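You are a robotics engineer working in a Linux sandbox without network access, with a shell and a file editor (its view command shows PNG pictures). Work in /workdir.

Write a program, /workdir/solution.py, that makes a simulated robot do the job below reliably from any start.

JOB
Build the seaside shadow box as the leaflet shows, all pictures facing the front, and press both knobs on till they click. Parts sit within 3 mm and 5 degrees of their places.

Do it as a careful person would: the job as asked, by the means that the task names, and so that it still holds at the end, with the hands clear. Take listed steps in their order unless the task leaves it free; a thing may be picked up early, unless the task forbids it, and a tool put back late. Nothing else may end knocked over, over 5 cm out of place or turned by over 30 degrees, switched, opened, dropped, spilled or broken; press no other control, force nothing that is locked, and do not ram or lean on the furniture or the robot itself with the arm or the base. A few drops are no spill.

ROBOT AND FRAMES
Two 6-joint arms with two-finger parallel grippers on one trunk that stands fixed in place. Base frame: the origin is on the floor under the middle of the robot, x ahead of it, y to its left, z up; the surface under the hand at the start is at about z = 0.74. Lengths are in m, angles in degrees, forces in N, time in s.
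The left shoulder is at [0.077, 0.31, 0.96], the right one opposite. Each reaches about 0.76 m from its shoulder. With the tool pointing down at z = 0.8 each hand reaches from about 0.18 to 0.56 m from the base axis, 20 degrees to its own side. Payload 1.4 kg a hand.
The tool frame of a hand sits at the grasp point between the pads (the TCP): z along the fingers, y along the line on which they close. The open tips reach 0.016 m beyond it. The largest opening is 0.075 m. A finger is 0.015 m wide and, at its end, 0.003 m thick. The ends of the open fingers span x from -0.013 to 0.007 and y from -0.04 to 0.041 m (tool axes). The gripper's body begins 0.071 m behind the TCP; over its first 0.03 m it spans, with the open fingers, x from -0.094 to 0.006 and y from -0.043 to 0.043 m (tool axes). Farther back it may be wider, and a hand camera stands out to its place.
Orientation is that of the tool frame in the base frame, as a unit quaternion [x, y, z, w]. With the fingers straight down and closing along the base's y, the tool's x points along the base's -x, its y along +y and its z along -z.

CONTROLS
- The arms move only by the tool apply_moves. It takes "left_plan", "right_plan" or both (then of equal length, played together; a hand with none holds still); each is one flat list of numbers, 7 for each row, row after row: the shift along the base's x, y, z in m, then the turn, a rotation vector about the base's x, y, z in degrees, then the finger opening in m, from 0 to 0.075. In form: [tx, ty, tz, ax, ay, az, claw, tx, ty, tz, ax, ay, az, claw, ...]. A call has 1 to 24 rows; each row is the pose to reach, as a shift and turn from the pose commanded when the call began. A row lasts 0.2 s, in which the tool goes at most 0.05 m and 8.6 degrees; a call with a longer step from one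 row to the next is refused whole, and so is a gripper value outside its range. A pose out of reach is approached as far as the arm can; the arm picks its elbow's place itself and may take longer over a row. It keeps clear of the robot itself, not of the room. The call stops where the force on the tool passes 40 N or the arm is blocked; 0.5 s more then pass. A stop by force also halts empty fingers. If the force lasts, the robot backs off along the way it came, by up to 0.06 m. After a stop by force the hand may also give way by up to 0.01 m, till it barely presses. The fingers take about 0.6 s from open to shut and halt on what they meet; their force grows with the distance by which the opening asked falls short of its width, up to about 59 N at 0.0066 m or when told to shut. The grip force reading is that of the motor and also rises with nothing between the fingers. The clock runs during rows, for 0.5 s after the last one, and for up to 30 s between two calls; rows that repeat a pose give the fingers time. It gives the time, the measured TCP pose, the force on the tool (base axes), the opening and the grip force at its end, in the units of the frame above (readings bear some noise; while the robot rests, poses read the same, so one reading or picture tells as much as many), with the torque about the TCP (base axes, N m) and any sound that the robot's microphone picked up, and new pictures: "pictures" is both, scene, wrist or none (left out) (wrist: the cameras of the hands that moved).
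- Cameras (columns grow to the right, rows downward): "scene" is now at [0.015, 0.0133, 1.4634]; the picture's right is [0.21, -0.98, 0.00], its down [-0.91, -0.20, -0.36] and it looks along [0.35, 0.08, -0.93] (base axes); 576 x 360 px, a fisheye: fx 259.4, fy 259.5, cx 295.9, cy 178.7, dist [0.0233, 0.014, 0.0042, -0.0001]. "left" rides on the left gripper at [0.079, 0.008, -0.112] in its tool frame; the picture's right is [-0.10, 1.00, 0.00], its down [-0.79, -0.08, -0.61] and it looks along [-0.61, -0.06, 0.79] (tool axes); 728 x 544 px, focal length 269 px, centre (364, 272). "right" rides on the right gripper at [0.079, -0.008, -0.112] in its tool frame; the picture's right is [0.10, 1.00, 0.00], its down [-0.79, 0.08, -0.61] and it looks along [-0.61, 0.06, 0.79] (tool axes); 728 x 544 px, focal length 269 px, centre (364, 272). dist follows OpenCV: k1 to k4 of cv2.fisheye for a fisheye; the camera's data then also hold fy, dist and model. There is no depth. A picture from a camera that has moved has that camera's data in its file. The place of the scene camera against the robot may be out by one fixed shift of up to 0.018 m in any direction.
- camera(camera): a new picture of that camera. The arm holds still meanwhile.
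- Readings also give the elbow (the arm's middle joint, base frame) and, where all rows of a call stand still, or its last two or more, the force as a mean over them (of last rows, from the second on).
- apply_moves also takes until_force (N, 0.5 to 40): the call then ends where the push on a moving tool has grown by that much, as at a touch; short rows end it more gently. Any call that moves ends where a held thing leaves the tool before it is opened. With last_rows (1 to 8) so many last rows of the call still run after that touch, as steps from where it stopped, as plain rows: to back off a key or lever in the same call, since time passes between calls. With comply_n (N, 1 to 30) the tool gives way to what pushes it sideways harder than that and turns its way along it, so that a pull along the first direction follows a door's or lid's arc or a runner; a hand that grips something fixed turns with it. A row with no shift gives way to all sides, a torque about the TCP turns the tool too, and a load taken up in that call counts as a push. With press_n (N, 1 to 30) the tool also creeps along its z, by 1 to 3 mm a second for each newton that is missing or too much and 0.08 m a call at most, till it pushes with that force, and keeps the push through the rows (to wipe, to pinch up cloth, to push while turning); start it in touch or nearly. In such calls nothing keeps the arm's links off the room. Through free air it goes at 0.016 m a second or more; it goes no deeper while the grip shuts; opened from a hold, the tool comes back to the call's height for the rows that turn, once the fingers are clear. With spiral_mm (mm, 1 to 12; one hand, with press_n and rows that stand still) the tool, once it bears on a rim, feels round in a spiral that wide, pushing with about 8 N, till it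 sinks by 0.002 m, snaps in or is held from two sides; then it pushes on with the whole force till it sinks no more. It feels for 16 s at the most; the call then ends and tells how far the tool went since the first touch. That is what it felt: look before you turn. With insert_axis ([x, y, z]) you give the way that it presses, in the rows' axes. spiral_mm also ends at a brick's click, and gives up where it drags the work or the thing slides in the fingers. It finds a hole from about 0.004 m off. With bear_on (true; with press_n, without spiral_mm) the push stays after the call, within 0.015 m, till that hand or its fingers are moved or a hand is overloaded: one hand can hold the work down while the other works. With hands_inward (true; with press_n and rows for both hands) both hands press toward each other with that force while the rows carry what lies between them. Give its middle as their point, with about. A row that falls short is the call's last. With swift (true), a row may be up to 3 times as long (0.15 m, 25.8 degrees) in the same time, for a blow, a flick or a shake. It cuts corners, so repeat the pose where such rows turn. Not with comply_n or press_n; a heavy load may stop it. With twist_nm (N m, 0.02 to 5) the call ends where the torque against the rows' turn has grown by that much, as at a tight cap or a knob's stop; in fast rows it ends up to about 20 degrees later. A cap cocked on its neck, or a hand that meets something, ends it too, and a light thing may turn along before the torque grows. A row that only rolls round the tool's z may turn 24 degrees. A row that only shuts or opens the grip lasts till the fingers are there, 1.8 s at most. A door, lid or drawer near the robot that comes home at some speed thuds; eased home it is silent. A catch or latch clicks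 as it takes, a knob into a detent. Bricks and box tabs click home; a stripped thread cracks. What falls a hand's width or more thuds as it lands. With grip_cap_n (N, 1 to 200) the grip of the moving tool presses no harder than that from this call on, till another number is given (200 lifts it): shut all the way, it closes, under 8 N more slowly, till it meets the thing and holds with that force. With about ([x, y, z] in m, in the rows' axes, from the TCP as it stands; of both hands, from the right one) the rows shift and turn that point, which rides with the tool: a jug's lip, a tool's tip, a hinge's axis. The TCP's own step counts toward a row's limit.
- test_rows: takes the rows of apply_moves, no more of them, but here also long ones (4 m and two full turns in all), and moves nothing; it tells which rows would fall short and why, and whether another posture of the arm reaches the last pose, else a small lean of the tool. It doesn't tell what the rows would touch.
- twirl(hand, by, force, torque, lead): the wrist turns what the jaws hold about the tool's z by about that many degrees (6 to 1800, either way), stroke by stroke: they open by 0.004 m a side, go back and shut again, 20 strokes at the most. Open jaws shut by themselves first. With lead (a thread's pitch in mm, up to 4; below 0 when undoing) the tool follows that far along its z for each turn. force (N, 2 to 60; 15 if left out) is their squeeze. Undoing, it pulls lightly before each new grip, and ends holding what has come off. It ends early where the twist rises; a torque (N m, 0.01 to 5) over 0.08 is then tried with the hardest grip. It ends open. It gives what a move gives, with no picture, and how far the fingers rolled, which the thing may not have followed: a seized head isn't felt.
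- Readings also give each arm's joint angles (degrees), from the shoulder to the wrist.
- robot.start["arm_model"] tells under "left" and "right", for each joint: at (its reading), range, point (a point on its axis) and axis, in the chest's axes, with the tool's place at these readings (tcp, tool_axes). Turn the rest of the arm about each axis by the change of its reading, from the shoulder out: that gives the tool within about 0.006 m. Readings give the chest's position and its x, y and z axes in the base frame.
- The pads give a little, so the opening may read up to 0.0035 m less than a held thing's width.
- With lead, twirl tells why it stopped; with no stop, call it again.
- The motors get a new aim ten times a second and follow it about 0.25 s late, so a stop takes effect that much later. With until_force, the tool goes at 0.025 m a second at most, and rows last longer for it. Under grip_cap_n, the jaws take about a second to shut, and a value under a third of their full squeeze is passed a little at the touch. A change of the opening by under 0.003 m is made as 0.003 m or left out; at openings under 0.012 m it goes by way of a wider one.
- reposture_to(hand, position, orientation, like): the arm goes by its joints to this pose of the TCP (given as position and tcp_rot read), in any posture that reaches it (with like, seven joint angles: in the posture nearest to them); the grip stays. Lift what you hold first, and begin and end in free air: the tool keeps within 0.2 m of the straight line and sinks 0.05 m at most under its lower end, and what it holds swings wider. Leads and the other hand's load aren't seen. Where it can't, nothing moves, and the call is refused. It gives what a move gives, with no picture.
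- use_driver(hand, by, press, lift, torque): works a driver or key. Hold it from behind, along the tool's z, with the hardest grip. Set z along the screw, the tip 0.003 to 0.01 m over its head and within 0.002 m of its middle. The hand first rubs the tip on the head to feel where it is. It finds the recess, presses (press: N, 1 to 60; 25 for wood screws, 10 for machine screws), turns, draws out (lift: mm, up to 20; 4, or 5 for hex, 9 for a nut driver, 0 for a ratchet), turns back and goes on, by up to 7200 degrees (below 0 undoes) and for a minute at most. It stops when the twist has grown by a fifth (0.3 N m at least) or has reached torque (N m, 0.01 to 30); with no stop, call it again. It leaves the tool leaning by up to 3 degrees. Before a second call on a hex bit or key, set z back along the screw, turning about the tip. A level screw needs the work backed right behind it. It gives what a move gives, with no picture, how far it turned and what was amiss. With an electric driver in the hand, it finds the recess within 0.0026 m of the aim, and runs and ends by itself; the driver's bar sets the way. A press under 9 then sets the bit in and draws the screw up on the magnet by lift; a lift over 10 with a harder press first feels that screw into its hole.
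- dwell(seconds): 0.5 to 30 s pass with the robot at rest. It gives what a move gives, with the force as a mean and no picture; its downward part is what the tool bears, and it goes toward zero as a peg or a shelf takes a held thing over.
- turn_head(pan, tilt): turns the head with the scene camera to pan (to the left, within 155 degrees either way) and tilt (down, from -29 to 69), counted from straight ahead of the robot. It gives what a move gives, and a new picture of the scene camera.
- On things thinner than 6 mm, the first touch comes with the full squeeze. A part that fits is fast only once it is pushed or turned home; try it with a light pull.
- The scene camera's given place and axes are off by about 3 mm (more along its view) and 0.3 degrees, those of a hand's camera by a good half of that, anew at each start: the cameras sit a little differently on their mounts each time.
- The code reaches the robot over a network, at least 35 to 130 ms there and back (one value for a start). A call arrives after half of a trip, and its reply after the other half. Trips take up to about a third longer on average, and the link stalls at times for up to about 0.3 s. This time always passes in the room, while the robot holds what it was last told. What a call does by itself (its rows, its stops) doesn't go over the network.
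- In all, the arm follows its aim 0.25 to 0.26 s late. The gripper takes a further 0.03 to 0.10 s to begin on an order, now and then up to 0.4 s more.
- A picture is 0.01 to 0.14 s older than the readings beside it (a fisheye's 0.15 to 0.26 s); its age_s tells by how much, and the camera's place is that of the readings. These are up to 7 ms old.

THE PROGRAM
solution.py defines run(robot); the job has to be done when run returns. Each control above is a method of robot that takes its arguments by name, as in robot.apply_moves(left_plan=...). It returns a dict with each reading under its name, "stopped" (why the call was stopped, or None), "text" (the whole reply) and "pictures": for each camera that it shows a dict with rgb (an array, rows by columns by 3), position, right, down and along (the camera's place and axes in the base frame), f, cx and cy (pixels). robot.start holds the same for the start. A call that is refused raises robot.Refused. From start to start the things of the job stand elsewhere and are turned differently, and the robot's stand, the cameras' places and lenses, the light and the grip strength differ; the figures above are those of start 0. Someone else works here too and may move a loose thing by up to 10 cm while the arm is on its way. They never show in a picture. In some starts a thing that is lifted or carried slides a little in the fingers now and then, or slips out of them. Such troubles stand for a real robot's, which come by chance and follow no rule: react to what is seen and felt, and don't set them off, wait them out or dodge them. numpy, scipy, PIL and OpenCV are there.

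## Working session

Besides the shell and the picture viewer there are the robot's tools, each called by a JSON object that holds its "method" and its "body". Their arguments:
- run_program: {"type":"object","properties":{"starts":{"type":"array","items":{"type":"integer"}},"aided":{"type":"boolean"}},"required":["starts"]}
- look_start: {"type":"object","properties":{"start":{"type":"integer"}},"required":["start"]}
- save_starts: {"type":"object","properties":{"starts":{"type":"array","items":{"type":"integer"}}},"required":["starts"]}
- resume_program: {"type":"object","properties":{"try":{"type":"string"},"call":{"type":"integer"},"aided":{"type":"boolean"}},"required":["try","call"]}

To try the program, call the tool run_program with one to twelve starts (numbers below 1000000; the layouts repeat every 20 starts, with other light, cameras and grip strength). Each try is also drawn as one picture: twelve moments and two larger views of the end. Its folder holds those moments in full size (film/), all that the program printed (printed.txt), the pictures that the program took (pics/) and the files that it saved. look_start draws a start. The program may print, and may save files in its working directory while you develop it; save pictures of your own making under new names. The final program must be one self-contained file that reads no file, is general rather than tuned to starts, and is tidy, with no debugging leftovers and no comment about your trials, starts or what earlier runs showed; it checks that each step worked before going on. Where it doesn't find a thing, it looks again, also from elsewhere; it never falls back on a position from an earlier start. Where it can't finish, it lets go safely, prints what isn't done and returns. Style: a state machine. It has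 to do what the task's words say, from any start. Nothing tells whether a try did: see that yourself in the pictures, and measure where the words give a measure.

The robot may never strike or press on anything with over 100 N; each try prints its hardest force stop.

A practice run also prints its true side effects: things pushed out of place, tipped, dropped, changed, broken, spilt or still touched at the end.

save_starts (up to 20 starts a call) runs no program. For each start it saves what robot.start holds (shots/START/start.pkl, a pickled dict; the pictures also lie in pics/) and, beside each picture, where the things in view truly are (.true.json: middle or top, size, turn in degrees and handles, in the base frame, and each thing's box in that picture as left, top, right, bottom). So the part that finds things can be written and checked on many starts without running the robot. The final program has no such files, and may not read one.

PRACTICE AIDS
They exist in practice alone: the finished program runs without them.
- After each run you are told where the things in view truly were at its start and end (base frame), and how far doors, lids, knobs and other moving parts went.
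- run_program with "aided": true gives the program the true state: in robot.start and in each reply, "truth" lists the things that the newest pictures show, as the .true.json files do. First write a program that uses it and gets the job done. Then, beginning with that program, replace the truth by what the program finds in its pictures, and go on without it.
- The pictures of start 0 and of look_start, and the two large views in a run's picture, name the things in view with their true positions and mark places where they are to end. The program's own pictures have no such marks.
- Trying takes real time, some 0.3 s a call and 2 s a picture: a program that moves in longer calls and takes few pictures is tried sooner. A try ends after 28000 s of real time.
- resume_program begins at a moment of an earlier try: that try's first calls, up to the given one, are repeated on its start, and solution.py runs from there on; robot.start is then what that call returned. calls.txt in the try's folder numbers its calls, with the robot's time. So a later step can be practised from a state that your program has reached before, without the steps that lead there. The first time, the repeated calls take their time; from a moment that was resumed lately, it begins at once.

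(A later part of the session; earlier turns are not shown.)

```bash
cd /workdir && cat src/80_job.py; cat dev/dbg.py
```

```text
# ---------------------------------------------------------------------------
# The job, as a state machine: each state does one step and returns the next
# ---------------------------------------------------------------------------
class Job(Crew):
    """Builds the parts in, one after the other."""
    PECKS = ((0, 0), (0, 0), (0, 1.2), (0, -1.2), (2, 0), (-2, 0))
    MOST_STATES, MOST_TROUBLES, MOST_LEAN = 60, 5, 3 * MM

    def __init__(self, robot):
        super().__init__(robot)
        self.todo, self.borrowed, self.eyes, self.pinched = list(self.kit.parts), {}, [], []
        self.states = self.troubles = self.misses = self.clicks = self.shifts = 0
        self.part = self.grip = self.lift = self.fitting = self.mover = self.goal = None
        self.stand, self.shaken = np.eye(4), False

    def run(self):
        state = self.survey
        while state is not None:
            self.states += 1
            try:
                state = state()
            except (Trouble, self.robot.Refused) as trouble:
                print(f"Trouble: {trouble}.")
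                self.troubles += 1
                state = self.recover if self.troubles <= self.MOST_TROUBLES + 2 else self.give_up

    def spent(self):
        """Whether the present part has taken too many steps, or has given too much trouble."""
        return self.states > self.MOST_STATES or self.troubles > self.MOST_TROUBLES

    def leaning(self):
        """The cutouts that lean in their sockets."""
        return [part for part in self.kit.cutouts
                if part not in self.todo and part.height * np.radians(tilt(part.local)) > self.MOST_LEAN]

    def survey(self):
        """Finds everything with the scene camera; what stays hidden is sought with the hands' cameras."""
        kit = self.kit
        self.park(*self.arms.values())
        known = [thing for thing in kit.things() if thing.parent is None and thing is not kit.leaflet]
        for view in self.views():
            if known:
                for thing in known:
                    self.belief.loosen(thing, flat(2, 0.1 if thing in kit.knobs else 1))
                matches = self.study(view, known[0])
                kit.unknown += [thing for thing in known if not matches[thing].seen]
                known = []
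            kit.seek_unknown(view)
            if not kit.unknown:
                return self.choose if self.plan.homes else self.calibrate
        raise Trouble("not in sight: " + ", ".join(thing.name for thing in kit.unknown))

    def calibrate(self):
        """Each hand looks at its board and at the box, which tells how its joints are off."""
        boards = self.kit.boards
        for arm in reversed(self.arms.values()):
            self.park(self.other(arm))
            for thing in (boards[arm.side], self.kit.box):
                if self.visit(arm, self.plan.overlooks(arm, thing.pose()[:3, 3])):
                    self.find_fingers(arm, self.sight(arm, thing))
        self.plan.homes = {board: board.pose() for board in boards.values()}
        return self.choose

    def choose(self):
        """Decides what has to be done before the next part can be built in."""
        if self.held():
            part = self.held()
            fits = np.isfinite(self.plan.seat_option(part, part.local, BRUSH)[0])
            return self.put_back if self.spent() or self.misses > 1 else self.carry if fits else self.make_way
        if self.spent():
            return self.give_up
        if not self.todo:
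            return self.tidy
        if any(self.pinched.count(part) < 3 for part in self.leaning()):
            return self.straighten
        if self.shifts < 5 and not within(self.kit.box.pose(), self.stand, 0.015, 8):
            return self.arrange
        if self.shaken and self.todo[0] in (self.kit.parts[len(self.kit.cutouts)], self.kit.lid):
            return self.review
        return self.prepare

    def arrange(self):
        """Sends the box to where all the remaining parts can be built in, unless it stands well enough."""
        box = self.kit.box
        inertia = 3 + 2 * self.shifts + len(self.kit.with_riders(box))
        self.stand, self.mover, self.goal = box.pose(), box, self.plan.box_goal(self.todo, inertia)
        if self.goal is None:
            return self.choose
        self.shifts += 1
        return self.drag

    def prepare(self):
        """Chooses the grip for the next part. Its board is drawn nearer first if it is hard to reach."""
        part = self.part = self.todo[0]
        if np.isinf(self.plan.pick_costs(part, 6.5).min()):
            self.mover, self.goal = part.board, self.plan.board_goal(part.board, self.todo)
            if self.goal is not None:
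                return self.drag
            if np.isinf(self.plan.pick_costs(part).min()):
                raise Trouble(f"the {part.name} cannot be reached")
        choice = self.plan.grip_for(part)
        if choice is None:
            return self.make_way
        self.grip, self.lift = choice
        return self.pick

    def make_way(self):
        """Sends the box to another place, since the next part cannot be built in where it stands."""
        self.mover, self.goal = self.kit.box, self.plan.box_goal(self.todo)
        if self.goal is not None:
            return self.drag
        if self.held():
            return self.put_back
        raise Trouble(f"there is no place for the box at which the {self.todo[0].name} goes in")

    def drag(self):
        """Slides the box or a board over the table toward its goal."""
        thing, belief = self.mover, self.belief
        passengers = [part for part in self.kit.loose() if self.kit.lies_on(thing, part.pose()[:3, 3])]
        if thing is self.kit.box:
            self.shaken = True
        else:
            self.borrowed.setdefault(thing, thing.pose())
        with belief.riding(passengers, thing):
            haul = self.plan.haul(thing, self.plan.track(thing, self.goal))
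            if haul is None:
                raise Trouble(f"the {thing.name} cannot be gripped")
            arm, grip, thickness, count = haul
            self.park(self.other(arm))
            if not self.take_hold(arm, thing, grip, 0.035, thickness, thickness + PICK_GAP):
                return self.choose
            track, held = self.plan.track(thing, self.goal)[:count], inverse(thing.pose()) @ arm.pose()
            try:
                arm.tow(track, held, thing.mesh.footprint())
            finally:
                belief.put(thing, None, levelled(arm.pose() @ inverse(held)), flat(6, 4))
        arm.jaws(thickness + PICK_GAP)
        arm.rise(0.035)
        self.sight(arm, thing)
        return self.choose

    def pick(self):
        """Takes a part and lifts it clear. One that already stands in its seat is only set right."""
        part, kit = self.part, self.kit
        arm, base = self.arms[part.side], part.parent
        opening = self.plan.opening(part, part.pose() @ self.grip, self.lift)
        if not self.take_hold(arm, part, self.grip, self.lift, part.thickness, opening):
            return self.choose
        if base is None:
            part.holder = inverse(part.board.pose()) @ part.pose()
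        if base is kit.box:
            seat = min((part.seat @ turned for turned in part.turns), key=lambda T: gap(T, part.local)[1])
            self.fitting, self.eyes = Fitting(arm, part, base, seat, part.entry, self.lift), [arm]
        self.todo, self.misses = [part] + [other for other in self.todo if other is not part], 0
        self.belief.attach(part, arm.tool)
        self.loosen_in_hand(part, (0.3, 3, 0.3), (3, 0.5, 3))
        centred = sigmas(0.15, (2, 0, 3) if part in kit.knobs else (1, 0, 0.2))
        self.belief.steer(part, inverse(self.grip), inverse(part.local) @ shift(*PINCH), slice(1, 6, 2), centred)
        if base is kit.box:
            return self.insert
        self.clicks = arm.clicks
        arm.rise(part.depth + 0.018, pace=0.004)
        self.belief.loosen(part.board, flat(1, 0.5))
        self.check_grip(arm, part)
        return self.choose

    def check_grip(self, arm, part):
        if not arm.holds(part.thickness):
            raise Trouble(f"the {part.name} has slipped out of the fingers")

    def carry(self):
        """Brings the part above its seat."""
        part = self.held()
        arm = self.arms[part.side]
        _, seat, hover = self.plan.seat_option(part, part.local, BRUSH)
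        fitting = self.fitting = Fitting(arm, part, self.kit.box, seat, part.entry, hover)
        heights = np.arange(hover, (PIN_TOP + 14) * MM - seat[2, 3], 0.005)
        fitting.hover = max([z for z in heights if arm.solve(fitting.aim(z))[1] > 4], default=hover)
        if self.hover_over(fitting) and np.isfinite(self.plan.seat_option(part, part.local, BRUSH)[0]):
            return self.insert
        return self.choose

    def put_back(self):
        """Brings the part above the place from which it was taken."""
        part = self.held()
        self.fitting = Fitting(self.arms[part.side], part, part.board, part.holder, part.depth, part.depth + 0.03)
        return self.insert if self.hover_over(self.fitting) or self.hover_over(self.fitting) else self.give_up

    def hover_over(self, fitting):
        """Takes the part to where its way down starts and sees how it is held. Tells whether that place still holds."""
        arm, part = fitting.arm, fitting.part
        aimed = fitting.aim(fitting.hover)
        self.travel(arm, shift(z=0.004) @ aimed)
        self.check_grip(arm, part)
        self.sight(arm, fitting.base)
        if not within(fitting.aim(fitting.hover), aimed, 0.015, 6):
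            return False
        self.loosen_in_hand(part, (1.5, 0.05, 4), (0.3, 4, 0.1))
        self.eyes = [self.other(arm), arm]
        if not (part.upright and self.post_watcher(fitting)):
            self.eyes = [arm]
            self.park(self.other(arm))
            self.check(fitting, self.eyes)
        return within(fitting.aim(fitting.hover), aimed, 0.015, 6)

    def insert(self):
        """Lines the part up just above its socket, grooves or pins, and lowers it home."""
        fitting = self.fitting
        arm, part = fitting.arm, fitting.part
        for offset in self.PECKS:
            if not fitting.engaged():
                fitting.approach()
                for _ in range(3):
                    arm.settle(fitting.aim(fitting.entry + 5 * MM), fitting.foot(), sigmas((2, 2, 2.5), 1.5), 3)
                    error = fitting.errors()
                    self.check_grip(arm, part)
                    self.check(fitting, self.eyes)
                    if np.abs(fitting.errors() - error).max() < 3 * MM:
                        break
                fitting.enter(offset)
            fitting.lower(offset)
            self.check_grip(arm, part)
            if fitting.guided() and fitting.height() < 0.02:
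                return self.release
            self.belief.loosen(fitting.base, flat(1, 0.5))
            self.loosen_in_hand(part, (0.5, 0.1, 0.5), (0.7, 1.5, 0.2))
            self.check(fitting, self.eyes)
            if fitting.seated():
                return self.press if part in self.kit.knobs and fitting.base is self.kit.box else self.release
        if fitting.engaged():
            return self.release
        self.misses += 1
        raise Trouble(f"the {part.name} does not go in")

    def press(self):
        """Presses the held knob on."""
        self.bear_down(self.fitting.arm.pose(), self.fitting.foot())
        return self.release

    def poke(self):
        """Presses a knob that has not clicked yet with the closed fingertips."""
        arm, knob = self.fitting.arm, self.fitting.part
        hand = pose(matrix=arm.pose()[:3, :3]) @ shift(*-PINCH)

        def above(height):
            return shift(*apply(knob.pose(), (0, 0, knob.height + height))) @ hand

        arm.jaws(0.0)
        for height in (7 * MM, 3 * MM):
            self.check(self.fitting, [arm])
            arm.settle(above(height), PINCH, sigmas(1, 1.5), 4)
        self.bear_down(above(0), PINCH)
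        arm.rise(0.02, pace=0.006)
        arm.jaws(knob.thickness + PICK_GAP)
        if arm.clicks == self.clicks:
            raise Trouble(f"the {knob.name} does not click")
        return self.inspect

    def bear_down(self, goal, point):
        """Presses harder and harder until there is a click."""
        arm = self.fitting.arm
        for newtons in (3, 8, 13, 18, 22, 26):
            if arm.clicks == self.clicks:
                arm.push(goal, point, newtons)
        arm.push(goal, point, 1)
        arm.relax()

    def release(self):
        """Lets go of the part and draws back."""
        fitting = self.fitting
        arm, part, height = fitting.arm, fitting.part, max(fitting.height(), 0)
        lift = max(self.lift, fitting.hover if fitting.entry < 0.02 else 0)
        if part in self.kit.cutouts:
            fitting.square()
            arm.jaws(part.thickness + 2.2 * MM)
        arm.jaws(self.plan.opening(part, arm.pose(), lift))
        self.belief.put(part, fitting.base, shift(z=height / 2) @ fitting.seat,
                        sigmas((0.5, 0.5, 1.5 + height / MM / 2), (1.5, 1, 0.7)))
        self.belief.loosen(fitting.base, flat(1, 0.5))
        self.shaken = True
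        arm.rise(lift, pace=0.006)
        return self.inspect

    def inspect(self):
        """Checks that the part sits in its place."""
        fitting, kit = self.fitting, self.kit
        part, matches = fitting.part, self.check(fitting, self.eyes)
        if any(match.missing for match in matches) and not any(match.clear for match in matches):
            self.belief.loosen(part, sigmas((1, 1, 10), (2, 3, 1)))
            matches = self.check(fitting, self.eyes)
            if not any(match.seen for match in matches):
                raise Trouble(f"the {part.name} is not seen in its place")
        if fitting.base is not kit.box:
            if not part.upright:
                self.belief.attach(part, None)
            return self.choose
        if part in kit.knobs and fitting.arm.clicks == self.clicks and fitting.engaged():
            return self.poke
        lean = np.degrees(rotation_vector(inverse(fitting.seat) @ part.local)[0]) if part in kit.cutouts else 0
        standing = fitting.seat @ turn("x", np.clip(lean, -5, 5))
        if not within(part.local, standing, 2.5 * MM, 4):
            raise Trouble(f"the {part.name} does not sit right")
        self.belief.put(part, kit.box, standing, IN_SLOT)
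        self.todo.remove(part)
        self.states = self.troubles = 0
        return self.choose

    def review(self):
        """Looks down into the box to see which cutouts lean in their sockets."""
        arm, box = self.arms[self.todo[0].side], self.kit.box
        self.shaken = False
        self.park(self.other(arm))
        if self.visit(arm, self.plan.overlooks(arm, box.pose()[:3, 3], 0.24, 1.0)):
            view = self.sight(arm, box)
            for cutout in self.kit.cutouts:
                self.fit_lean(view, cutout)
        return self.choose

    def straighten(self):
        """Chooses a grip with which to stand a leaning cutout upright again, if the fingers can get at it."""
        self.part = min(self.leaning(), key=self.pinched.count)
        self.pinched.append(self.part)
        cost, self.grip, self.lift = min(self.plan.pick_options(self.part, grips=self.part.crowns), key=by_first)
        return self.pick if np.isfinite(cost) else self.choose

    def tidy(self):
        """Pushes back a board that was pulled far from its place, and draws the hands away."""
        for board, home in self.borrowed.items():
            if gap(board.pose(), home)[0] > 0.035:
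                self.mover, self.goal = board, home
                return self.drag
        self.park(*self.arms.values())
        print("The shadow box is built, and both knobs have clicked.")
        for part in self.leaning():
            print(f"Not done: the {part.name} still leans in its socket.")

    def recover(self):
        """Gets the hands clear after a step went wrong, so that the table can be looked over anew."""
        for arm in self.arms.values():
            part = self.load(arm)
            arm.jaws(arm.opening)
            if part and arm.holds(part.thickness):
                if self.fitting and self.fitting.part is part and self.fitting.engaged():
                    return self.give_up if self.spent() else self.insert
            else:
                self.let_go(arm)
                self.kit.unknown += [part] if part else []
            self.back_off(arm)
        return self.choose if self.spent() else self.survey

    def give_up(self):
        """Sets down what is held, draws the hands away, and tells what is not done."""
        for arm in self.free_first(self.arms.values()) * 2:
            with contextlib.suppress(Trouble, self.robot.Refused):
                if self.load(arm):
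                    self.creep(arm, -0.005, lambda clearance: clearance < 4 * MM)
                self.let_go(arm)
                self.back_off(arm)
                self.park(arm)
        print("Not done: " + (", ".join(part.name for part in self.todo) or "pushing the board back") + ".")


def run(robot):
    Job(robot).run()


# ---- development logging (not part of the final program) ----
import pickle, time, traceback
np.set_printoptions(precision=1, suppress=True, linewidth=200)
LOG = open("log.txt", "w"); SNAPS = []; CALLS = [0]; TRUTH = {}; T0 = time.time(); STATES = []
def log(*a):
    LOG.write("%4d %4.0f " % (CALLS[0], time.time() - T0) + " ".join(str(x) for x in a) + "\n"); LOG.flush()
def f3(v, k=1000, n=1): return "(" + " ".join("%.*f" % (n, x * k) for x in v) + ")"
def f6(s): return f3(s[:3]) + f3(np.degrees(s[3:]), 1)
TNAME = {"box": "shadow box frame", "surf": "surf cutout", "beach huts": "beach hut cutout", "boat": "boat cutout", "wave": "wave cutout", "pier": "pier cutout", "lighthouse": "lighthouse cutout", "big wheel": "big wheel cutout", "left side panel": "striped side panel", "right side panel": "striped side panel", "sky": "sky panel", "pane": "clear pane", "front knob": "corner knob", "back knob": "corner knob"}
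def vs_truth(thing):
    c = [t for t in TRUTH.get("now", []) if t["name"] == TNAME.get(thing.name, thing.name)]
    if not c: return ""
    k = thing.mesh.packed().corners; p = apply(thing.pose(), (k.min(0) + k.max(0)) / 2)
    t = min(c, key=lambda t: np.linalg.norm(p - t["centre"]))
    return "err" + f3(p - t["centre"], 1000, 0) + " y%.1f t%.0f/%d" % (wrap(heading(thing.pose()) - t["yaw"], 180), tilt(thing.pose()), t["tilt"])
class Spy:
    def __init__(s, robot): s.r = robot; s.start = robot.start; s.Refused = robot.Refused
    def __getattr__(s, name):
        f = getattr(s.r, name)
        def call(**k):
            rep = f(**k); CALLS[0] += 1
            if "left_contact_force" in rep: TRUTH["reply"] = {k: v for k, v in rep.items() if k != "pictures"}
            if rep.get("pictures") and "truth" in rep: TRUTH["now"] = rep["truth"]
            extra = [l for l in rep.get("text", "").split("\n") if not l.startswith(("left_", "right_", "time", "chest", "head", "left joints", "right joints", "stops so", "taken"))]
            if any(extra): log("   TEXT", extra)
            if rep.get("pictures"): TRUTH["shot"] = {c: {k: v for k, v in p.items() if k != "rgb"} for c, p in rep["pictures"].items()}
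            return rep
        return call
def snapshot(job):
    b = job.belief; idx = {id(t): i for i, t in enumerate(b.things)}
    return dict(spread=b.spread.copy(), things=[{k: (idx.get(id(v)) if k == "parent" else v) for k, v in vars(t).items() if k in ("parent", "local", "offsets", "reading", "angles", "places", "slopes")} for t in b.things],
                unknown=[idx[id(t)] for t in job.kit.unknown], eyes=[a.side for a in job.eyes], borrowed={idx[id(t)]: v for t, v in job.borrowed.items()}, holders={idx[id(p)]: p.holder for p in job.kit.parts}, fitting=job.fitting and (job.fitting.arm.side, idx[id(job.fitting.part)], idx[id(job.fitting.base)], job.fitting.seat, job.fitting.entry, job.fitting.hover), todo=[idx[id(t)] for t in job.todo], homes={idx[id(t)]: v for t, v in job.plan.homes.items()},
                arms={s: {k: v for k, v in vars(a).items() if k in ("mount", "command", "opening", "width", "sag", "friction", "clicks")} for s, a in job.arms.items()},
                job={k: v for k, v in vars(job).items() if isinstance(v, (int, float, tuple, np.ndarray, str)) or v is None}, mover=idx.get(id(job.mover)), part=idx.get(id(job.part)), pinched=[idx[id(t)] for t in job.pinched], call=CALLS[0])
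def unsnap(job, s):
    b = job.belief; b.spread = s["spread"].copy()
    for t, v in zip(b.things, s["things"]):
        vars(t).update(v); t.parent = None if v["parent"] is None else b.things[v["parent"]]
    job.eyes = [job.arms[k] for k in s["eyes"]]; job.borrowed = {b.things[i]: v for i, v in s["borrowed"].items()}
    for i, v in s["holders"].items(): b.things[i].holder = v
    f = s["fitting"]
    job.kit.unknown[:] = [b.things[i] for i in s["unknown"]]; job.todo = [b.things[i] for i in s["todo"]]
    job.plan.homes = {b.things[i]: v for i, v in s["homes"].items()}
    for k, a in job.arms.items(): vars(a).update(s["arms"][k])
    vars(job).update(s["job"]); job.mover = None if s["mover"] is None else b.things[s["mover"]]
    job.part = None if s.get("part") is None else b.things[s["part"]]; job.pinched = [b.things[i] for i in s.get("pinched", [])]
    job.fitting = f and Fitting(job.arms[f[0]], b.things[f[1]], b.things[f[2]], *f[3:])
def wrap_method(cls, name, after=None, before=None):
    f = getattr(cls, name)
    def g(self, *a, **k):
        c = before(self, *a, **k) if before else None
        r = f(self, *a, **k)
        if after: after(self, r, c, *a, **k)
        return r
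    g.__name__ = name; setattr(cls, name, g)
JOB = []
def post_snap(job, view, c, *a):
    s = snapshot(job); s.update(shot=TRUTH.get("shot"), steps=[], truth=TRUTH.get("now")); SNAPS.append(s)
wrap_method(Crew, "snap", post_snap); wrap_method(Crew, "overview", post_snap)
def relative(view, t): return inverse(view.camera.parent.pose()) @ t.pose() if view.camera.parent else t.pose()
def who(view): return "look#%d%s" % (len(SNAPS) - 1, list(SNAPS[-1]["shot"])[0][0].upper())
STUDIES = []
wrap_method(Crew, "study", lambda j, m, c, *a, **k: STUDIES.append(m))
def pre_locate(job, view, anchor, without=None):
    STUDIES.clear(); SNAPS[-1]["steps"].append(("locate", anchor.name, without and without.name)); return relative(view, anchor), view.doubt(anchor)
def post_locate(job, r, c, view, t, without=None):
    m = STUDIES[-1]
    log("  " + who(view), t.name, "" if r else "LOST", "/".join("%d:%.2f:%.2f" % (x[t].count, x[t].share, overall(x)) for x in STUDIES), "d%.1f" % c[1], f6(step_of(inverse(c[0]) @ relative(view, t))), vs_truth(t),
        "BAD:" + ",".join("%s %d:%.2f" % (o.name, x.count, x.share) for o, x in m.items() if x.missing) if any(x.missing for x in m.values()) else "")
wrap_method(Crew, "locate", post_locate, pre_locate)
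def pre_spot(job, view, t):
    SNAPS[-1]["steps"].append(("spot", t.name)); return relative(view, t), view.doubt(t)
def state_of(j):
    f = j.fitting
    return f6(step_of(inverse(f.base.pose() @ f.seat) @ f.part.pose())) if f and j.todo and f.part is j.todo[0] else ""
def post_spot(job, m, c, view, t):
    log("    spot", t.name, "%d:%.2f d%.1f" % (m.count, m.share, c[1]), f6(step_of(inverse(c[0]) @ relative(view, t))), vs_truth(t), "=>", state_of(job))
wrap_method(Crew, "spot", post_spot, pre_spot)
wrap_method(Kit, "seek", lambda s, r, c, view, thing, *a: log("  seek", thing.name, r, f3(thing.pose()[:3, 3], 1, 3), "%.0f" % heading(thing.pose()), vs_truth(thing)))
def post_settle(a, r, c, goal, point, *x, **k): log("  settle", CALLS[0] - c[0], c[1], "->", f6(a.error(goal, point)[0]))
wrap_method(Arm, "settle", post_settle, lambda a, goal, point, *x, **k: (CALLS[0], f6(a.error(goal, point)[0])))
def forces(a):
    r = TRUTH["reply"]; return "F" + f3(r.get(a.side + "_mean force", r[a.side + "_contact_force"]), 1) + " T" + f3(r[a.side + "_wrist_torque"], 1, 2)
wrap_method(Arm, "jaws", lambda a, r, c, *x, **k: log("  jaws %.1f" % (a.width * 1000), f6(step_of(inverse(c) @ a.pose())), forces(a)), lambda a, *x, **k: a.pose())
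wrap_method(Arm, "push", lambda a, r, c, g, p, *x: log("   push", x, state_of(JOB[0]), forces(a)))
wrap_method(Arm, "relax", lambda a, r, c: log("   relax", state_of(JOB[0]), forces(a)))
wrap_method(Arm, "glide", lambda a, r, c, poses, **k: log("  glide", f6(a.error(poses[-1], (0, 0, 0))[0]), "w%.1f" % (a.width * 1000), forces(a)))
wrap_method(Arm, "step_to", lambda a, r, c, *x, **k: k.get("free") is False and log("   down", state_of(JOB[0]), forces(a)))
DRIVES = []
wrap_method(Arm, "drive", lambda a, r, c, path, **k: DRIVES.append(dict(side=a.side, start=c[0], goal=path[-1], n=len(path), end=a.joints.angles, cmd=a.chain.solve(a.command)[0], sag=c[1], friction=c[2], free=k.get("free", True))), lambda a, *x, **k: (a.joints.angles, a.sag, a.friction))
wrap_method(Crew, "find_fingers", lambda j, r, c, a, v: log("  fingers", r, f6(step_of(inverse(a.mount) @ a.camera.local))))
wrap_method(Crew, "reach", lambda j, r, c, a, goal, *x: log("  reach", a.side, f3(goal[:3, 3], 1, 3), *([f6(a.error(goal, (0, 0, 0))[0]), "q", f3(a.joints.angles, 1, 0), "off", f3(a.joints.offsets, 1), "w%.1f" % (a.width * 1000)] if r else ["NO WAY"])))
wrap_method(Fitting, "lower", lambda f, r, c, o: log("  lowered", o, "h%.1f" % (f.height() * 1000)))
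def pre_lean(job, view, t):
    SNAPS[-1]["steps"].append(("fit_lean", t.name))
wrap_method(Crew, "fit_lean", lambda j, r, c, v, t: log("    lean", t.name, f6(step_of(inverse(t.seat) @ t.local)), vs_truth(t)), pre_lean)
wrap_method(Arm, "wait", lambda a, r, c: log("  wait"))
wrap_method(Arm, "tow", lambda a, r, c, track, held, sole: log("  towed", f6(step_of(inverse(track[-1]) @ a.pose() @ inverse(held)))))
def pre_state(name):
    def f(j):
        s = snapshot(j); s["state"] = name; STATES.append(s); p = j.todo[0] if j.todo else None; x = ""
        if name == "pick": x = "x%.0f lean%.0f yaw%.0f" % (apply(j.grip, PINCH)[0] * 1000, np.degrees(np.arcsin(j.grip[2, 0])), heading(j.grip))
        if name == "drag": x = "%s %s %.0f -> %s %.0f" % (j.mover.name, f3(j.mover.pose()[:2, 3], 1, 3), heading(j.mover.pose()), f3(j.goal[:2, 3], 1, 3), heading(j.goal))
        if name == "insert": x = "in hand " + f6(step_of(shift(*-PINCH) @ p.local @ j.grip @ shift(*PINCH))) + " eyes %d" % len(j.eyes)
        if name == "pick": p = j.part
        if name not in ("choose", "prepare"): log("STATE", name, p.name if p else "", x)
        if STOP_AT and (name, p.name if p else "") == STOP_AT: raise KeyboardInterrupt
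    return f
STOP_AT = None; RESUME = None
for n in [n for n in "survey calibrate choose arrange prepare make_way drag pick carry put_back insert press poke release inspect review straighten tidy give_up recover".split() if hasattr(Job, n)]:
    wrap_method(Job, n, None, pre_state(n))
_init = Trouble.__init__
def _t(self, *a): _init(self, *a); log("TROUBLE", *a)
Trouble.__init__ = _t
def run(robot):
    spy = Spy(robot)
    if RESUME:
        spy.start = pickle.loads(__import__("base64").b64decode(RESUME))["start"]
        for p in spy.start["pictures"].values(): p["rgb"] = np.zeros((544, 728, 3), np.uint8)
    job = Job(spy); JOB.append(job)
    try:
        if RESUME:
            s = pickle.loads(__import__("base64").b64decode(RESUME)); unsnap(job, s); CALLS[0] = s["call"]
            job.survey = lambda: getattr(job, s["state"])
        job.run()
    except KeyboardInterrupt: pass
    except Exception: log(traceback.format_exc()); print(traceback.format_exc()[-600:])
    finally:
        log("END todo", [p.name for p in job.todo]); print("left:", len(job.todo), "real %.0f s" % (time.time() - T0))
        pickle.dump(dict(drives=DRIVES, looks=SNAPS, states=STATES, start={k: v for k, v in spy.start.items() if k != "pictures"}), open("snaps.pkl", "wb"))
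```

```bash
cd /workdir && cat dev/lk.py dev/load.py dev/ed.py dev/sm.sh dev/fin.py dev/ms.py; ls runs | tail -30; ls dev
```

```text
"""usage: lk.py RUN LOOK[,LOOK..] [crop x0,y0,x1,y1] : picture beside overlay after refit"""
exec(open('/workdir/dev/load.py').read())
import json
from PIL import Image
_d=open('/workdir/dev/dbg.py').read()
exec(_d[_d.index('def f3'):_d.index('TNAME')]);exec(_d[_d.index('def unsnap'):_d.index('def wrap_method')])
class R0:
    def __init__(s,start): s.start=start
def open_run(run):
    d=glob.glob(f'/workdir/runs/*{run}')[-1];S=pickle.load(open(d+'/snaps.pkl','rb'))
    st=dict(S['start']);st['pictures']={c:dict(json.load(open(f'{d}/pics/000_{c}.json')),rgb=np.zeros((544,728,3),np.uint8)) for c in('left','right')}
    S['files']=sorted((f for f in glob.glob(d+'/pics/*.png') if '/000_' not in f),key=lambda f:int(os.path.basename(f).split('_')[0]))
    assert len(S['files'])==len(S['looks']),(len(S['files']),len(S['looks']))
    return Job(R0(st)),S
def get_view(job,S,n):
    s=S['looks'][n];unsnap(job,s);side,c=list(s['shot'].items())[0]
    fs=[S['files'][n]]
    c=dict(c,rgb=np.array(Image.open(fs[0]).convert('RGB')))
    N={t.name:t for t in job.belief.things};N[None]=None;main=[(x[0],[N[n] for n in x[1:]]) for x in s['steps']]
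    if side=='scene': return View(job.belief,overhead_picture(c)[0],job.head),main
    return View(job.belief,hand_picture(c),job.arms[side].camera,job.screens),main
if __name__=='__main__':
    job,S=open_run(sys.argv[1]);rows=[]
    box=[int(x) for x in sys.argv[3].split(',')] if len(sys.argv)>3 else [200,130,530,420]
    for n in map(int,sys.argv[2].split(',')):
        v,main=get_view(job,S,n);m=[getattr(job,f)(v,*a) for f,a in main];print(n,[vars(x) if isinstance(x,Match) else x for x in m])
        k=min(10,760/(box[2]-box[0]));o=overlay(v.picture,v.camera.pose(),[t.item() for t in job.kit.things()]+v.screens(),k)
        raw=cv2.resize(v.picture.rgb,o.shape[1::-1],interpolation=cv2.INTER_CUBIC);sl=np.s_[int(box[1]*k):int(box[3]*k),int(box[0]*k):int(box[2]*k)]
        rows.append(np.hstack([raw[sl],o[sl]]))
    Image.fromarray(np.vstack(rows)).save('/workdir/v/a.png')
import sys,pickle,time,glob,os
sys.path.insert(0,'/workdir');sys.path.insert(0,'/workdir/dev')
for f in sorted(glob.glob('/workdir/src/*.py')): exec(compile(open(f).read(),f,'exec'))
from mont import mont,zoom
from truth import truth
np.set_printoptions(precision=2,suppress=True,linewidth=200)
def overlay(P,cam,items,s=1):
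    lens=P.lens.scaled(s);col,own,near=render(items,cam,lens,2)
    im=cv2.resize(P.rgb,(lens.width,lens.height),interpolation=cv2.INTER_CUBIC)
    e=cv2.Canny(col,30,60)>0;im[e]=(im[e]*0.35+np.array([0,255,0])*0.65).astype(np.uint8);return im
def shot(s): return pickle.load(open(f'/workdir/shots/{s}/start.pkl','rb'))
def sub(path, old, new, count=1):
    path='/workdir/src/'+path if '/' not in path else path
    s=open(path).read()
    assert s.count(old)>=1,(path,old)
    assert count!=1 or s.count(old)==1,(path,old,s.count(old))
    open(path,'w').write(s.replace(old,new))
def between(path, a, b, new):
    path='/workdir/src/'+path if '/' not in path else path
    s=open(path).read();assert s.count(a)==1,(a,s.count(a));i=s.index(a);j=s.index(b,i) if b else len(s)
    open(path,'w').write(s[:i]+new+s[j:])
#!/bin/bash
# summary of runs: sm.sh 018
for d in runs/$1_start*; do echo "== $d"; grep -E "STATE insert|STATE drag|lowered|TROUBLE|TEXT|Traceback" $d/log.txt | awk '{ if ($3=="STATE" && $4=="insert") printf "; %s%s:", $5, ($6=="in"?"":substr($6,1,1)); else if ($3=="STATE") printf " [drag]"; else if ($3=="lowered") printf " %s", substr($NF,2); else if ($3=="TROUBLE") printf " !T@%s", $1; else if ($3=="TEXT") printf " %s", (index($0,"snap")?"snap":"txt@" $1); else printf " CRASH"}'; echo; tail -1 $d/log.txt; done
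"""final truth of each part against its seat (aided runs)"""
import sys
src=open('/workdir/dev/lk.py').read().split("if __name__")[0]
exec(src);exec(_d[_d.index('TNAME ='):_d.index('def vs_truth')])
for run in sys.argv[1:]:
    job,S=open_run(run);print('==',run)
    last={}
    for s in S['looks']:
        T={}
        for t in s['truth'] or []: T.setdefault(t['name'],[]).append(t)
        if 'shadow box frame' not in T: continue
        unsnap(job,s);b=T['shadow box frame'][0];B=job.kit.box.pose()
        yaw=heading(B)+wrap(b['yaw']-heading(B),180);Bt=shift(*b['centre'][:2],TABLE_Z)@turn('z',yaw)
        for p in job.kit.parts:
            if p not in job.todo and TNAME.get(p.name,p.name) in T:
                k=p.mesh.packed().corners;c=apply(p.seat,(k.min(0)+k.max(0))/2)
                e=min(((apply(inverse(Bt),t['centre'])-c)*1000 for t in T[TNAME.get(p.name,p.name)]),key=np.linalg.norm)
                t=min(T[TNAME.get(p.name,p.name)],key=lambda t:np.linalg.norm(apply(inverse(Bt),t['centre'])-c))
                if np.linalg.norm(e)<30: last.setdefault(p.name,[]).append(np.r_[e,t['tilt']])
    for n,v in last.items(): v=np.array(v);print('%-17s'%n,v[-1].round(1),'mean',v.mean(0).round(1),'max tilt',v[:,3].max())
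print(t)
"""multi-start experiment on held-part spots"""
import sys
__name__='x'
exec(open('/workdir/dev/lk.py').read())
_d=open('/workdir/dev/dbg.py').read()
TRUTH={}
exec(_d[_d.index('TNAME'):_d.index('class Spy')])
for run in sys.argv[1].split(','):
    job,S=open_run(run)
    for n,s in enumerate(S['looks']):
        if list(s['shot'])[0]=='scene': continue
        if not any(x[0]=='spot' and x[1] in sys.argv[2].split(',') for x in s['steps']): continue
        v,main=get_view(job,S,n);TRUTH['now']=s['truth']
        part=[a[0] for f,a in main if f=='spot'][0]
        if part is not job.held() or v.camera is job.arms[part.side].camera: continue
        for f,a in main:
            if f!='spot': getattr(job,f)(v,*a)
        st=job.belief.state();m=job.spot(v,part)
        print(run,n,part.name,'%.2f'%m.share,vs_truth(part),'| box',vs_truth(job.kit.box))
        if m.share<0.72:
            others=[t for t in job.kit.things() if t is not part]
            for dz in (-4,0,4,8,12):
                job.belief.restore(st);part.local=shift(z=dz*MM)@part.local
                m=v.study([part],others,0)[part];print('      ',dz,'%.2f'%m.share,vs_truth(part))
018_start4
018_start6
019_start6
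020_start6
021_start15
021_start4
021_start6
021_start9
022_start10
022_start4
022_start8
022_start9
023_start9
024_start11
024_start12
024_start13
024_start14
024_start16
024_start17
024_start18
024_start9
025_start13
026_start19
026_start21
026_start29
026_start31
026_start33
026_start36
026_start37
026_start38
ba.py
base.py
boxmodel.py
boxpar.pkl
cam.py
cams.pkl
camsL.pkl
camsLR.pkl
camsR.pkl
cheat.py
click_box.py
dbg.py
e1.py
e2.py
e3.py
e4.py
e5.py
ed.py
exp2.py
f1.py
f10.py
f11.py
f12.py
f2.py
f3.py
f4.py
f5.py
f6.py
f7.py
f8.py
f9.py
fg.py
fin.py
fingerpar.pkl
hv.py
hv2.py
kin.py
lk.py
load.py
m2.py
mkres.py
mock.py
ms.py
off.py
off2.py
one.py
ortho.py
p1.py
pair.py
panelpar.pkl
parts2.py
pl.py
rect.py
refit.py
s1.py
sag.py
sag2.py
sh.py
sm.sh
t1.py
t2.py
t3.py
t4.py
t5.py
tips.py
truth.py
util.py
x1.py
x1a.py
```

```bash
cd /workdir && for r in 29 38 19; do echo == $r; grep -n "knob" runs/026_start$r/log.txt | cut -c1-230 | head -42; done
```

```text
== 29
9:   3   23   seek front knob True (0.485 -0.429 0.747) -0 err(5 -12 -1) y-9.0 t0/0
10:   3   23   seek back knob True (0.317 -0.428 0.747) 0 err(4 -12 -1) y-60.0 t0/0
655: 524 1545 STATE pick front knob x0 lean-15 yaw150
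658: 527 1555     spot front knob 144:1.00 d0.8 (-0.7 0.3 -0.2)(0.0 -0.0 0.0) err(2 -5 -1) y-9.0 t0/0 => 
662: 529 1559     spot front knob 160:1.00 d0.8 (0.0 -0.2 -0.2)(0.0 -0.0 0.0) err(2 -5 -1) y-9.0 t0/0 => 
666: 532 1564 STATE carry front knob 
670: 536 1581     spot front knob 93:1.00 d4.9 (4.2 -2.4 -3.7)(0.4 1.2 -0.2) err(5 -1 -4) y-8.8 t2/1 => (3.2 -3.8 22.4)(-0.5 1.5 0.1)
671: 536 1581 STATE insert front knob in hand (-2.4 0.0 3.5)(0.2 0.9 0.2) eyes 1
676: 540 1589     spot front knob 92:1.00 d0.6 (-0.1 0.0 -0.1)(0.2 0.5 -0.2) err(5 -1 -5) y-8.9 t1/1 => (-0.4 0.1 12.9)(0.3 0.7 -0.0)
687: 555 1659     spot front knob 92:1.00 d1.1 (-0.5 0.2 0.2)(0.0 0.6 0.1) err(4 -1 -4) y-8.7 t1/1 => (-3.6 0.1 5.4)(0.3 1.3 0.1)
691: 558 1665     spot front knob 94:0.91 d0.5 (0.3 -0.2 -0.2)(-0.2 -0.0 -0.1) err(4 -1 -5) y-8.6 t0/2 => (0.7 -0.1 15.2)(0.2 0.3 0.2)
701: 566 1696     spot front knob 92:1.00 d1.0 (-0.2 0.1 0.1)(0.2 0.1 0.1) err(4 -1 -5) y-9.3 t0/3 => (-1.6 -0.5 4.9)(0.2 0.2 -0.5)
702: 566 1696 STATE press front knob 
711: 574 1732 STATE release front knob 
714: 576 1737 STATE inspect front knob 
716: 577 1738     spot front knob 126:0.00 d5.0 (0.0 0.0 0.0)(-0.0 -0.0 -0.0) err(7 13 1) y-76.9 t0/90 => (0.0 0.0 3.0)(0.0 0.0 0.0)
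718: 578 1740     spot front knob 139:0.20 d12.1 (0.0 0.0 0.0)(0.0 -0.0 0.0) err(7 13 1) y-76.9 t0/90 => (0.0 0.0 3.0)(0.0 0.0 0.0)
719: 578 1740 TROUBLE the front knob is not seen in its place
720: 578 1740 STATE recover front knob 
723: 580 1742 STATE survey front knob 
725: 583 1756 STATE pick front knob x0 lean15 yaw-105
727: 588 1773   look#147R box  500:0.59:0.79 d4.5 (-2.2 -1.6 1.7)(-0.3 0.4 0.2) err(3 -3 0) y0.2 t0/0 BAD:left side panel 25:0.33,front knob 134:0.03
731: 590 1780   look#148R box  500:0.54:0.77/500:0.54:0.78/500:0.58:0.73 d1.1 (-0.2 1.3 0.4)(0.1 0.1 -0.2) err(3 -3 0) y0.2 t0/0 BAD:panel board 458:0.28,front knob 143:0.02
735: 599 1809   look#149R box  500:0.41:0.68/500:0.57:0.70 d1.9 (6.0 0.5 0.2)(-0.3 -0.7 0.3) err(4 -1 0) y-0.8 t0/0 BAD:cutout board 500:0.15,front knob 131:0.01
736: 599 1809 TROUBLE the fingers closed to 0.0 mm on the front knob
737: 599 1809 STATE recover front knob 
741: 602 1820 STATE survey front knob 
743: 607 1840 STATE pick front knob x0 lean-15 yaw150
745: 610 1851   look#151R box  500:0.87:0.90 d4.8 (1.7 -0.2 0.2)(-0.3 -0.2 -0.1) err(3 -4 0) y-0.5 t0/0 BAD:front knob 154:0.19
749: 614 1859 TROUBLE the fingers have come down on something by the front knob
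750: 614 1859 STATE recover front knob 
753: 616 1862 STATE survey front knob 
755: 619 1874 STATE pick front knob x0 lean-15 yaw150
757: 622 1886   look#153R box  500:0.94:0.91 d4.7 (-0.1 -1.2 0.2)(-0.3 -0.0 0.0) err(3 -4 0) y-0.5 t0/0 BAD:front knob 149:0.18
761: 625 1893 TROUBLE the fingers have come down on something by the front knob
762: 625 1893 STATE recover front knob 
765: 627 1895 STATE survey front knob 
767: 630 1906 STATE pick front knob x0 lean-15 yaw150
769: 633 1918   look#155R box  500:0.92:0.91 d4.7 (-0.3 -0.3 0.0)(-0.1 -0.0 0.0) err(3 -5 0) y-0.5 t0/0 BAD:front knob 149:0.17
773: 636 1924 TROUBLE the fingers have come down on something by the front knob
774: 636 1924 STATE recover front knob 
777: 638 1928 STATE survey front knob 
== 38
9:   3   22   seek front knob True (0.352 -0.470 0.747) 0 err(12 3 -1) y64.0 t0/0
10:   3   22   seek back knob True (0.424 -0.477 0.747) 0 err(14 1 -0) y-69.0 t0/0
14:   5   35   look#1R panel board  500:0.42:0.26/500:0.46:0.28/500:0.89:0.62 d12.6 (-9.1 -27.7 -1.8)(-4.6 1.8 -0.2) err(3 2 -0) y0.5 t0/0 BAD:box 500:0.39,front knob 91:0.08,back knob 66:0.05
17:   7   40   look#2R panel board  500:0.39:0.26/500:0.47:0.29/500:0.91:0.77 d12.6 (-9.3 -27.0 -1.8)(-4.5 1.8 -0.2) err(7 4 -0) y0.1 t0/0 BAD:front knob 91:0.16,back knob 69:0.14
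604: 455 1388 STATE pick front knob x0 lean0 yaw-135
607: 458 1400     spot front knob 141:1.00 d0.7 (0.5 0.3 -0.2)(0.0 -0.0 0.0) err(6 1 -1) y64.0 t0/0 => 
611: 460 1403     spot front knob 159:1.00 d0.8 (0.2 0.2 -0.2)(0.0 -0.0 0.0) err(7 1 -1) y64.0 t0/0 => 
615: 463 1408 STATE carry front knob 
619: 467 1422     spot front knob 95:0.52 d4.9 (0.4 0.3 -0.8)(1.1 -1.6 -0.3) err(4 2 -2) y63.0 t2/1 => (-0.8 1.2 28.3)(0.3 -1.8 -0.5)
620: 467 1422 STATE insert front knob in hand (-0.7 0.0 1.3)(0.4 -2.1 0.3) eyes 1
625: 469 1426     spot front knob 95:0.56 d0.9 (-0.2 -0.2 0.1)(-0.9 0.5 0.1) err(4 2 -2) y63.1 t1/2 => (-1.7 0.5 15.3)(-0.5 0.8 -0.4)
633: 475 1445     spot front knob 94:0.64 d1.3 (0.1 0.1 0.2)(0.3 -0.4 0.0) err(4 2 -2) y63.3 t1/2 => (0.2 0.6 0.5)(0.5 0.2 -0.3)
634: 475 1445 STATE press front knob 
641: 480 1464 STATE release front knob 
644: 482 1468 STATE inspect front knob 
646: 483 1469     spot front knob 138:0.72 d1.5 (-0.1 -0.0 1.1)(0.1 0.2 -0.0) err(5 1 1) y63.5 t0/0 => (-0.1 -0.0 1.1)(0.1 0.2 -0.0)
647: 483 1470 STATE pick back knob x-0 lean-15 yaw165
650: 486 1480     spot back knob 148:1.00 d0.9 (-1.0 0.1 0.0)(-0.0 -0.0 -0.0) err(6 0 -1) y-69.0 t0/0 => 
654: 488 1482     spot back knob 163:1.00 d0.8 (-0.1 -0.1 0.1)(-0.0 -0.0 -0.0) err(6 0 -0) y-69.0 t0/0 => 
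658: 491 1489 STATE carry back knob 
662: 495 1507     spot back knob 99:1.00 d4.9 (3.5 -0.9 -5.0)(0.5 2.0 -0.1) err(7 7 -5) y-68.4 t3/1 => (2.5 -1.3 22.1)(-0.3 2.5 0.1)
663: 495 1507 STATE insert back knob in hand (-2.5 0.0 5.9)(0.1 1.8 0.1) eyes 1
668: 498 1512     spot back knob 99:0.87 d0.6 (0.4 -0.1 -0.4)(0.1 -0.1 -0.4) err(7 6 -5) y-68.7 t0/2 => (0.4 2.2 14.3)(0.4 -0.0 -0.1)
677: 505 1535     spot back knob 99:0.98 d1.1 (-0.6 0.1 0.2)(-0.1 0.7 0.1) err(6 7 -5) y-68.7 t1/2 => (0.2 -0.5 4.0)(-0.3 0.6 -0.1)
678: 505 1535 STATE press back knob 
687: 513 1570 STATE release back knob 
690: 515 1574 STATE inspect back knob 
692: 516 1575     spot back knob 140:0.07 d5.1 (0.0 0.0 0.0)(0.0 -0.0 0.0) err(15 20 2) y-84.7 t0/90 => (0.0 -0.0 3.0)(0.0 0.0 0.0)
694: 517 1576     spot back knob 122:0.11 d12.2 (0.0 0.0 0.0)(0.0 -0.0 -0.0) err(15 20 2) y-84.7 t0/90 => (0.0 -0.0 3.0)(0.0 0.0 0.0)
695: 517 1576 TROUBLE the back knob is not seen in its place
696: 517 1576 STATE recover back knob 
699: 519 1579 STATE survey back knob 
701: 522 1591 STATE pick back knob x0 lean-15 yaw150
703: 525 1602   look#136R box  471:0.90:0.84 d4.3 (-0.0 1.6 1.3)(0.5 0.1 0.3) err(5 3 1) y0.2 t0/0 BAD:back knob 87:0.29
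706: 527 1605   look#137R box  500:0.93:0.81 d1.2 (-0.2 -0.7 -0.4)(-0.0 0.0 -0.1) err(5 3 1) y0.2 t0/0 BAD:back knob 163:0.09
710: 531 1612   look#138R box  500:0.93:0.80 d0.8 (0.4 0.1 -0.3)(0.1 -0.0 0.0) err(5 3 1) y0.2 t0/0 BAD:back knob 168:0.08
711: 531 1612 TROUBLE the fingers closed to 4.8 mm on the back knob
712: 531 1612 STATE recover back knob 
716: 534 1617 STATE survey back knob 
718: 537 1627 STATE pick back knob x0 lean-15 yaw150
720: 540 1637   look#140R box  414:0.96:0.81 d4.4 (0.1 0.4 0.3)(0.3 -0.0 0.1) err(5 2 1) y0.3 t0/0 BAD:big wheel 234:0.33,back knob 147:0.15
723: 542 1641   look#141R box  500:0.87:0.79 d1.3 (-0.0 -0.3 -0.1)(0.1 0.1 0.0) err(5 2 1) y0.3 t0/0 BAD:big wheel 293:0.40,back knob 164:0.08
== 19
9:   4   22   seek front knob True (0.519 -0.379 0.747) -0 err(-1 -9 -1) y56.0 t0/0
10:   4   22   seek back knob True (0.429 -0.363 0.747) 0 err(-1 -9 -1) y77.0 t0/0
304: 243  785   look#65L box  500:0.87:0.84 d1.6 (0.4 -0.0 0.6)(0.0 -0.0 -0.1) err(1 -3 0) y-0.4 t0/0 BAD:front knob 20:0.38
786: 650 1930 STATE make_way front knob 
787: 650 1931 STATE drag front knob box (0.410 0.051) -120 -> (0.384 0.011) -90
810: 673 2016 STATE arrange front knob 
811: 673 2018 STATE pick front knob x0 lean-15 yaw180
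814: 676 2029     spot front knob 144:1.00 d0.6 (-0.2 0.5 0.0)(-0.0 -0.0 -0.0) err(-1 -4 -0) y56.0 t0/0 => 
818: 678 2032     spot front knob 160:1.00 d0.7 (-0.2 0.0 0.1)(-0.0 -0.0 -0.0) err(-1 -4 -0) y56.0 t0/0 => 
822: 681 2038 STATE carry front knob 
828: 687 2069     spot front knob 92:0.93 d4.7 (4.0 0.2 -4.3)(0.7 0.3 -0.5) err(2 -0 -6) y55.2 t1/1 => (3.3 0.7 19.0)(-0.5 0.8 -0.4)
829: 687 2069 STATE insert front knob in hand (-2.2 0.0 5.5)(-0.4 0.1 0.5) eyes 1
834: 690 2074     spot front knob 92:0.93 d0.6 (-0.1 -0.0 -0.1)(-0.1 0.6 -0.4) err(2 -0 -5) y55.5 t1/1 => (0.2 0.5 15.2)(-0.4 0.5 0.0)
844: 697 2130     spot front knob 90:0.96 d1.1 (-0.4 -0.1 0.2)(-0.6 0.3 -0.0) err(2 -1 -6) y55.6 t1/2 => (-3.7 -0.7 5.1)(-0.5 0.9 0.2)
848: 702 2138     spot front knob 94:0.93 d0.5 (-0.0 -0.0 0.0)(-0.0 0.1 -0.4) err(2 -0 -6) y55.1 t0/2 => (0.2 0.3 15.0)(-0.1 0.3 -0.3)
859: 710 2200     spot front knob 92:0.96 d1.0 (-0.2 -0.1 0.2)(-0.3 -0.3 -0.1) err(1 -0 -5) y55.4 t0/3 => (-2.0 -0.6 5.1)(-0.2 -0.0 0.1)
860: 710 2200 STATE press front knob 
869: 718 2239 STATE release front knob 
873: 720 2243 STATE inspect front knob 
875: 721 2244     spot front knob 134:0.16 d4.6 (0.0 0.0 0.0)(0.0 0.0 0.0) err(73 -76 851) y-14.7 t0/90 => (0.0 -0.0 2.8)(0.0 0.0 0.0)
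877: 722 2246     spot front knob 132:0.16 d11.8 (0.0 0.0 0.0)(0.0 0.0 0.0) err(73 -76 851) y-14.7 t0/90 => (0.0 -0.0 2.8)(0.0 0.0 0.0)
878: 722 2246 TROUBLE the front knob is not seen in its place
879: 722 2246 STATE recover front knob 
882: 724 2249 STATE survey front knob 
884: 727 2262 STATE pick front knob x-0 lean-15 yaw165
886: 730 2272   look#168R box  500:0.90:0.74 d4.2 (-1.2 -0.8 1.4)(-0.2 0.3 0.2) err(1 -4 -0) y-0.6 t0/0 BAD:lighthouse 500:0.07,big wheel 500:0.26,front knob 121:0.29
889: 732 2275   look#169R box  500:0.94:0.74 d1.1 (-0.7 -0.7 -0.1)(-0.1 0.0 0.1) err(0 -4 -0) y-0.6 t0/0 BAD:lighthouse 500:0.05,big wheel 500:0.27,front knob 164:0.10
893: 736 2284   look#170R box  500:0.93:0.73 d0.7 (0.4 0.2 0.1)(0.0 -0.0 -0.1) err(-1 -4 -0) y-0.6 t0/0 BAD:lighthouse 500:0.06,big wheel 500:0.23,front knob 167:0.11
894: 736 2284 TROUBLE the fingers closed to 5.0 mm on the front knob
895: 736 2284 STATE recover front knob 
899: 739 2290 STATE survey front knob 
901: 742 2303 STATE pick front knob x-0 lean-15 yaw165
903: 745 2314   look#172R box  500:0.91:0.74 d4.3 (-0.7 -0.4 0.8)(-0.1 0.1 0.3) err(-1 -4 -0) y-0.6 t0/0 BAD:lighthouse 500:0.10,big wheel 500:0.25,front knob 125:0.25
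906: 747 2317   look#173R box  500:0.94:0.74 d1.1 (0.3 -0.0 -0.1)(-0.0 -0.0 -0.0) err(-1 -4 -0) y-0.6 t0/0 BAD:lighthouse 500:0.06,big wheel 500:0.25,front knob 163:0.13
910: 755 2331   look#174R box  500:0.94:0.71 d0.8 (-0.2 0.4 0.6)(0.1 0.0 -0.0) err(-1 -4 -0) y-0.6 t0/0 BAD:beach huts 80:0.39,lighthouse 500:0.05,big wheel 500:0.23,front knob 163:0.13
911: 755 2331 TROUBLE the fingers closed to 5.0 mm on the front knob
912: 755 2331 STATE recover front knob 
916: 758 2337 STATE survey front knob 
918: 761 2351 STATE pick front knob x-0 lean-15 yaw165
920: 764 2361   look#176R box  500:0.90:0.74 d4.4 (-0.4 0.3 0.7)(-0.0 0.1 0.3) err(-1 -4 -0) y-0.6 t0/0 BAD:lighthouse 500:0.09,big wheel 497:0.26,front knob 132:0.21
923: 766 2364   look#177R box  500:0.90:0.74 d1.1 (-0.4 -0.7 -0.1)(-0.1 -0.0 0.1) err(-1 -4 -0) y-0.6 t0/0 BAD:lighthouse 500:0.08,big wheel 500:0.27,front knob 167:0.12
927: 771 2374   look#178R box  500:0.92:0.74 d0.7 (0.4 0.6 0.2)(0.1 0.0 -0.1) err(-1 -4 -0) y-0.6 t0/0 BAD:lighthouse 500:0.06,big wheel 500:0.24,front knob 165:0.13
```

```bash
cd /workdir && python3 dev/lk.py 026_start29 138,139,140 310,240,430,340
```

```text
138 [np.float64(1.8790869134214323)]
139 [np.float64(1.8857179232781713), {'count': 93, 'share': 1.0, 'seen': True, 'clear': True, 'missing': False}]
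140 [np.float64(1.7563694265269514), {'count': 92, 'share': 1.0, 'seen': True, 'clear': True, 'missing': False}]
```

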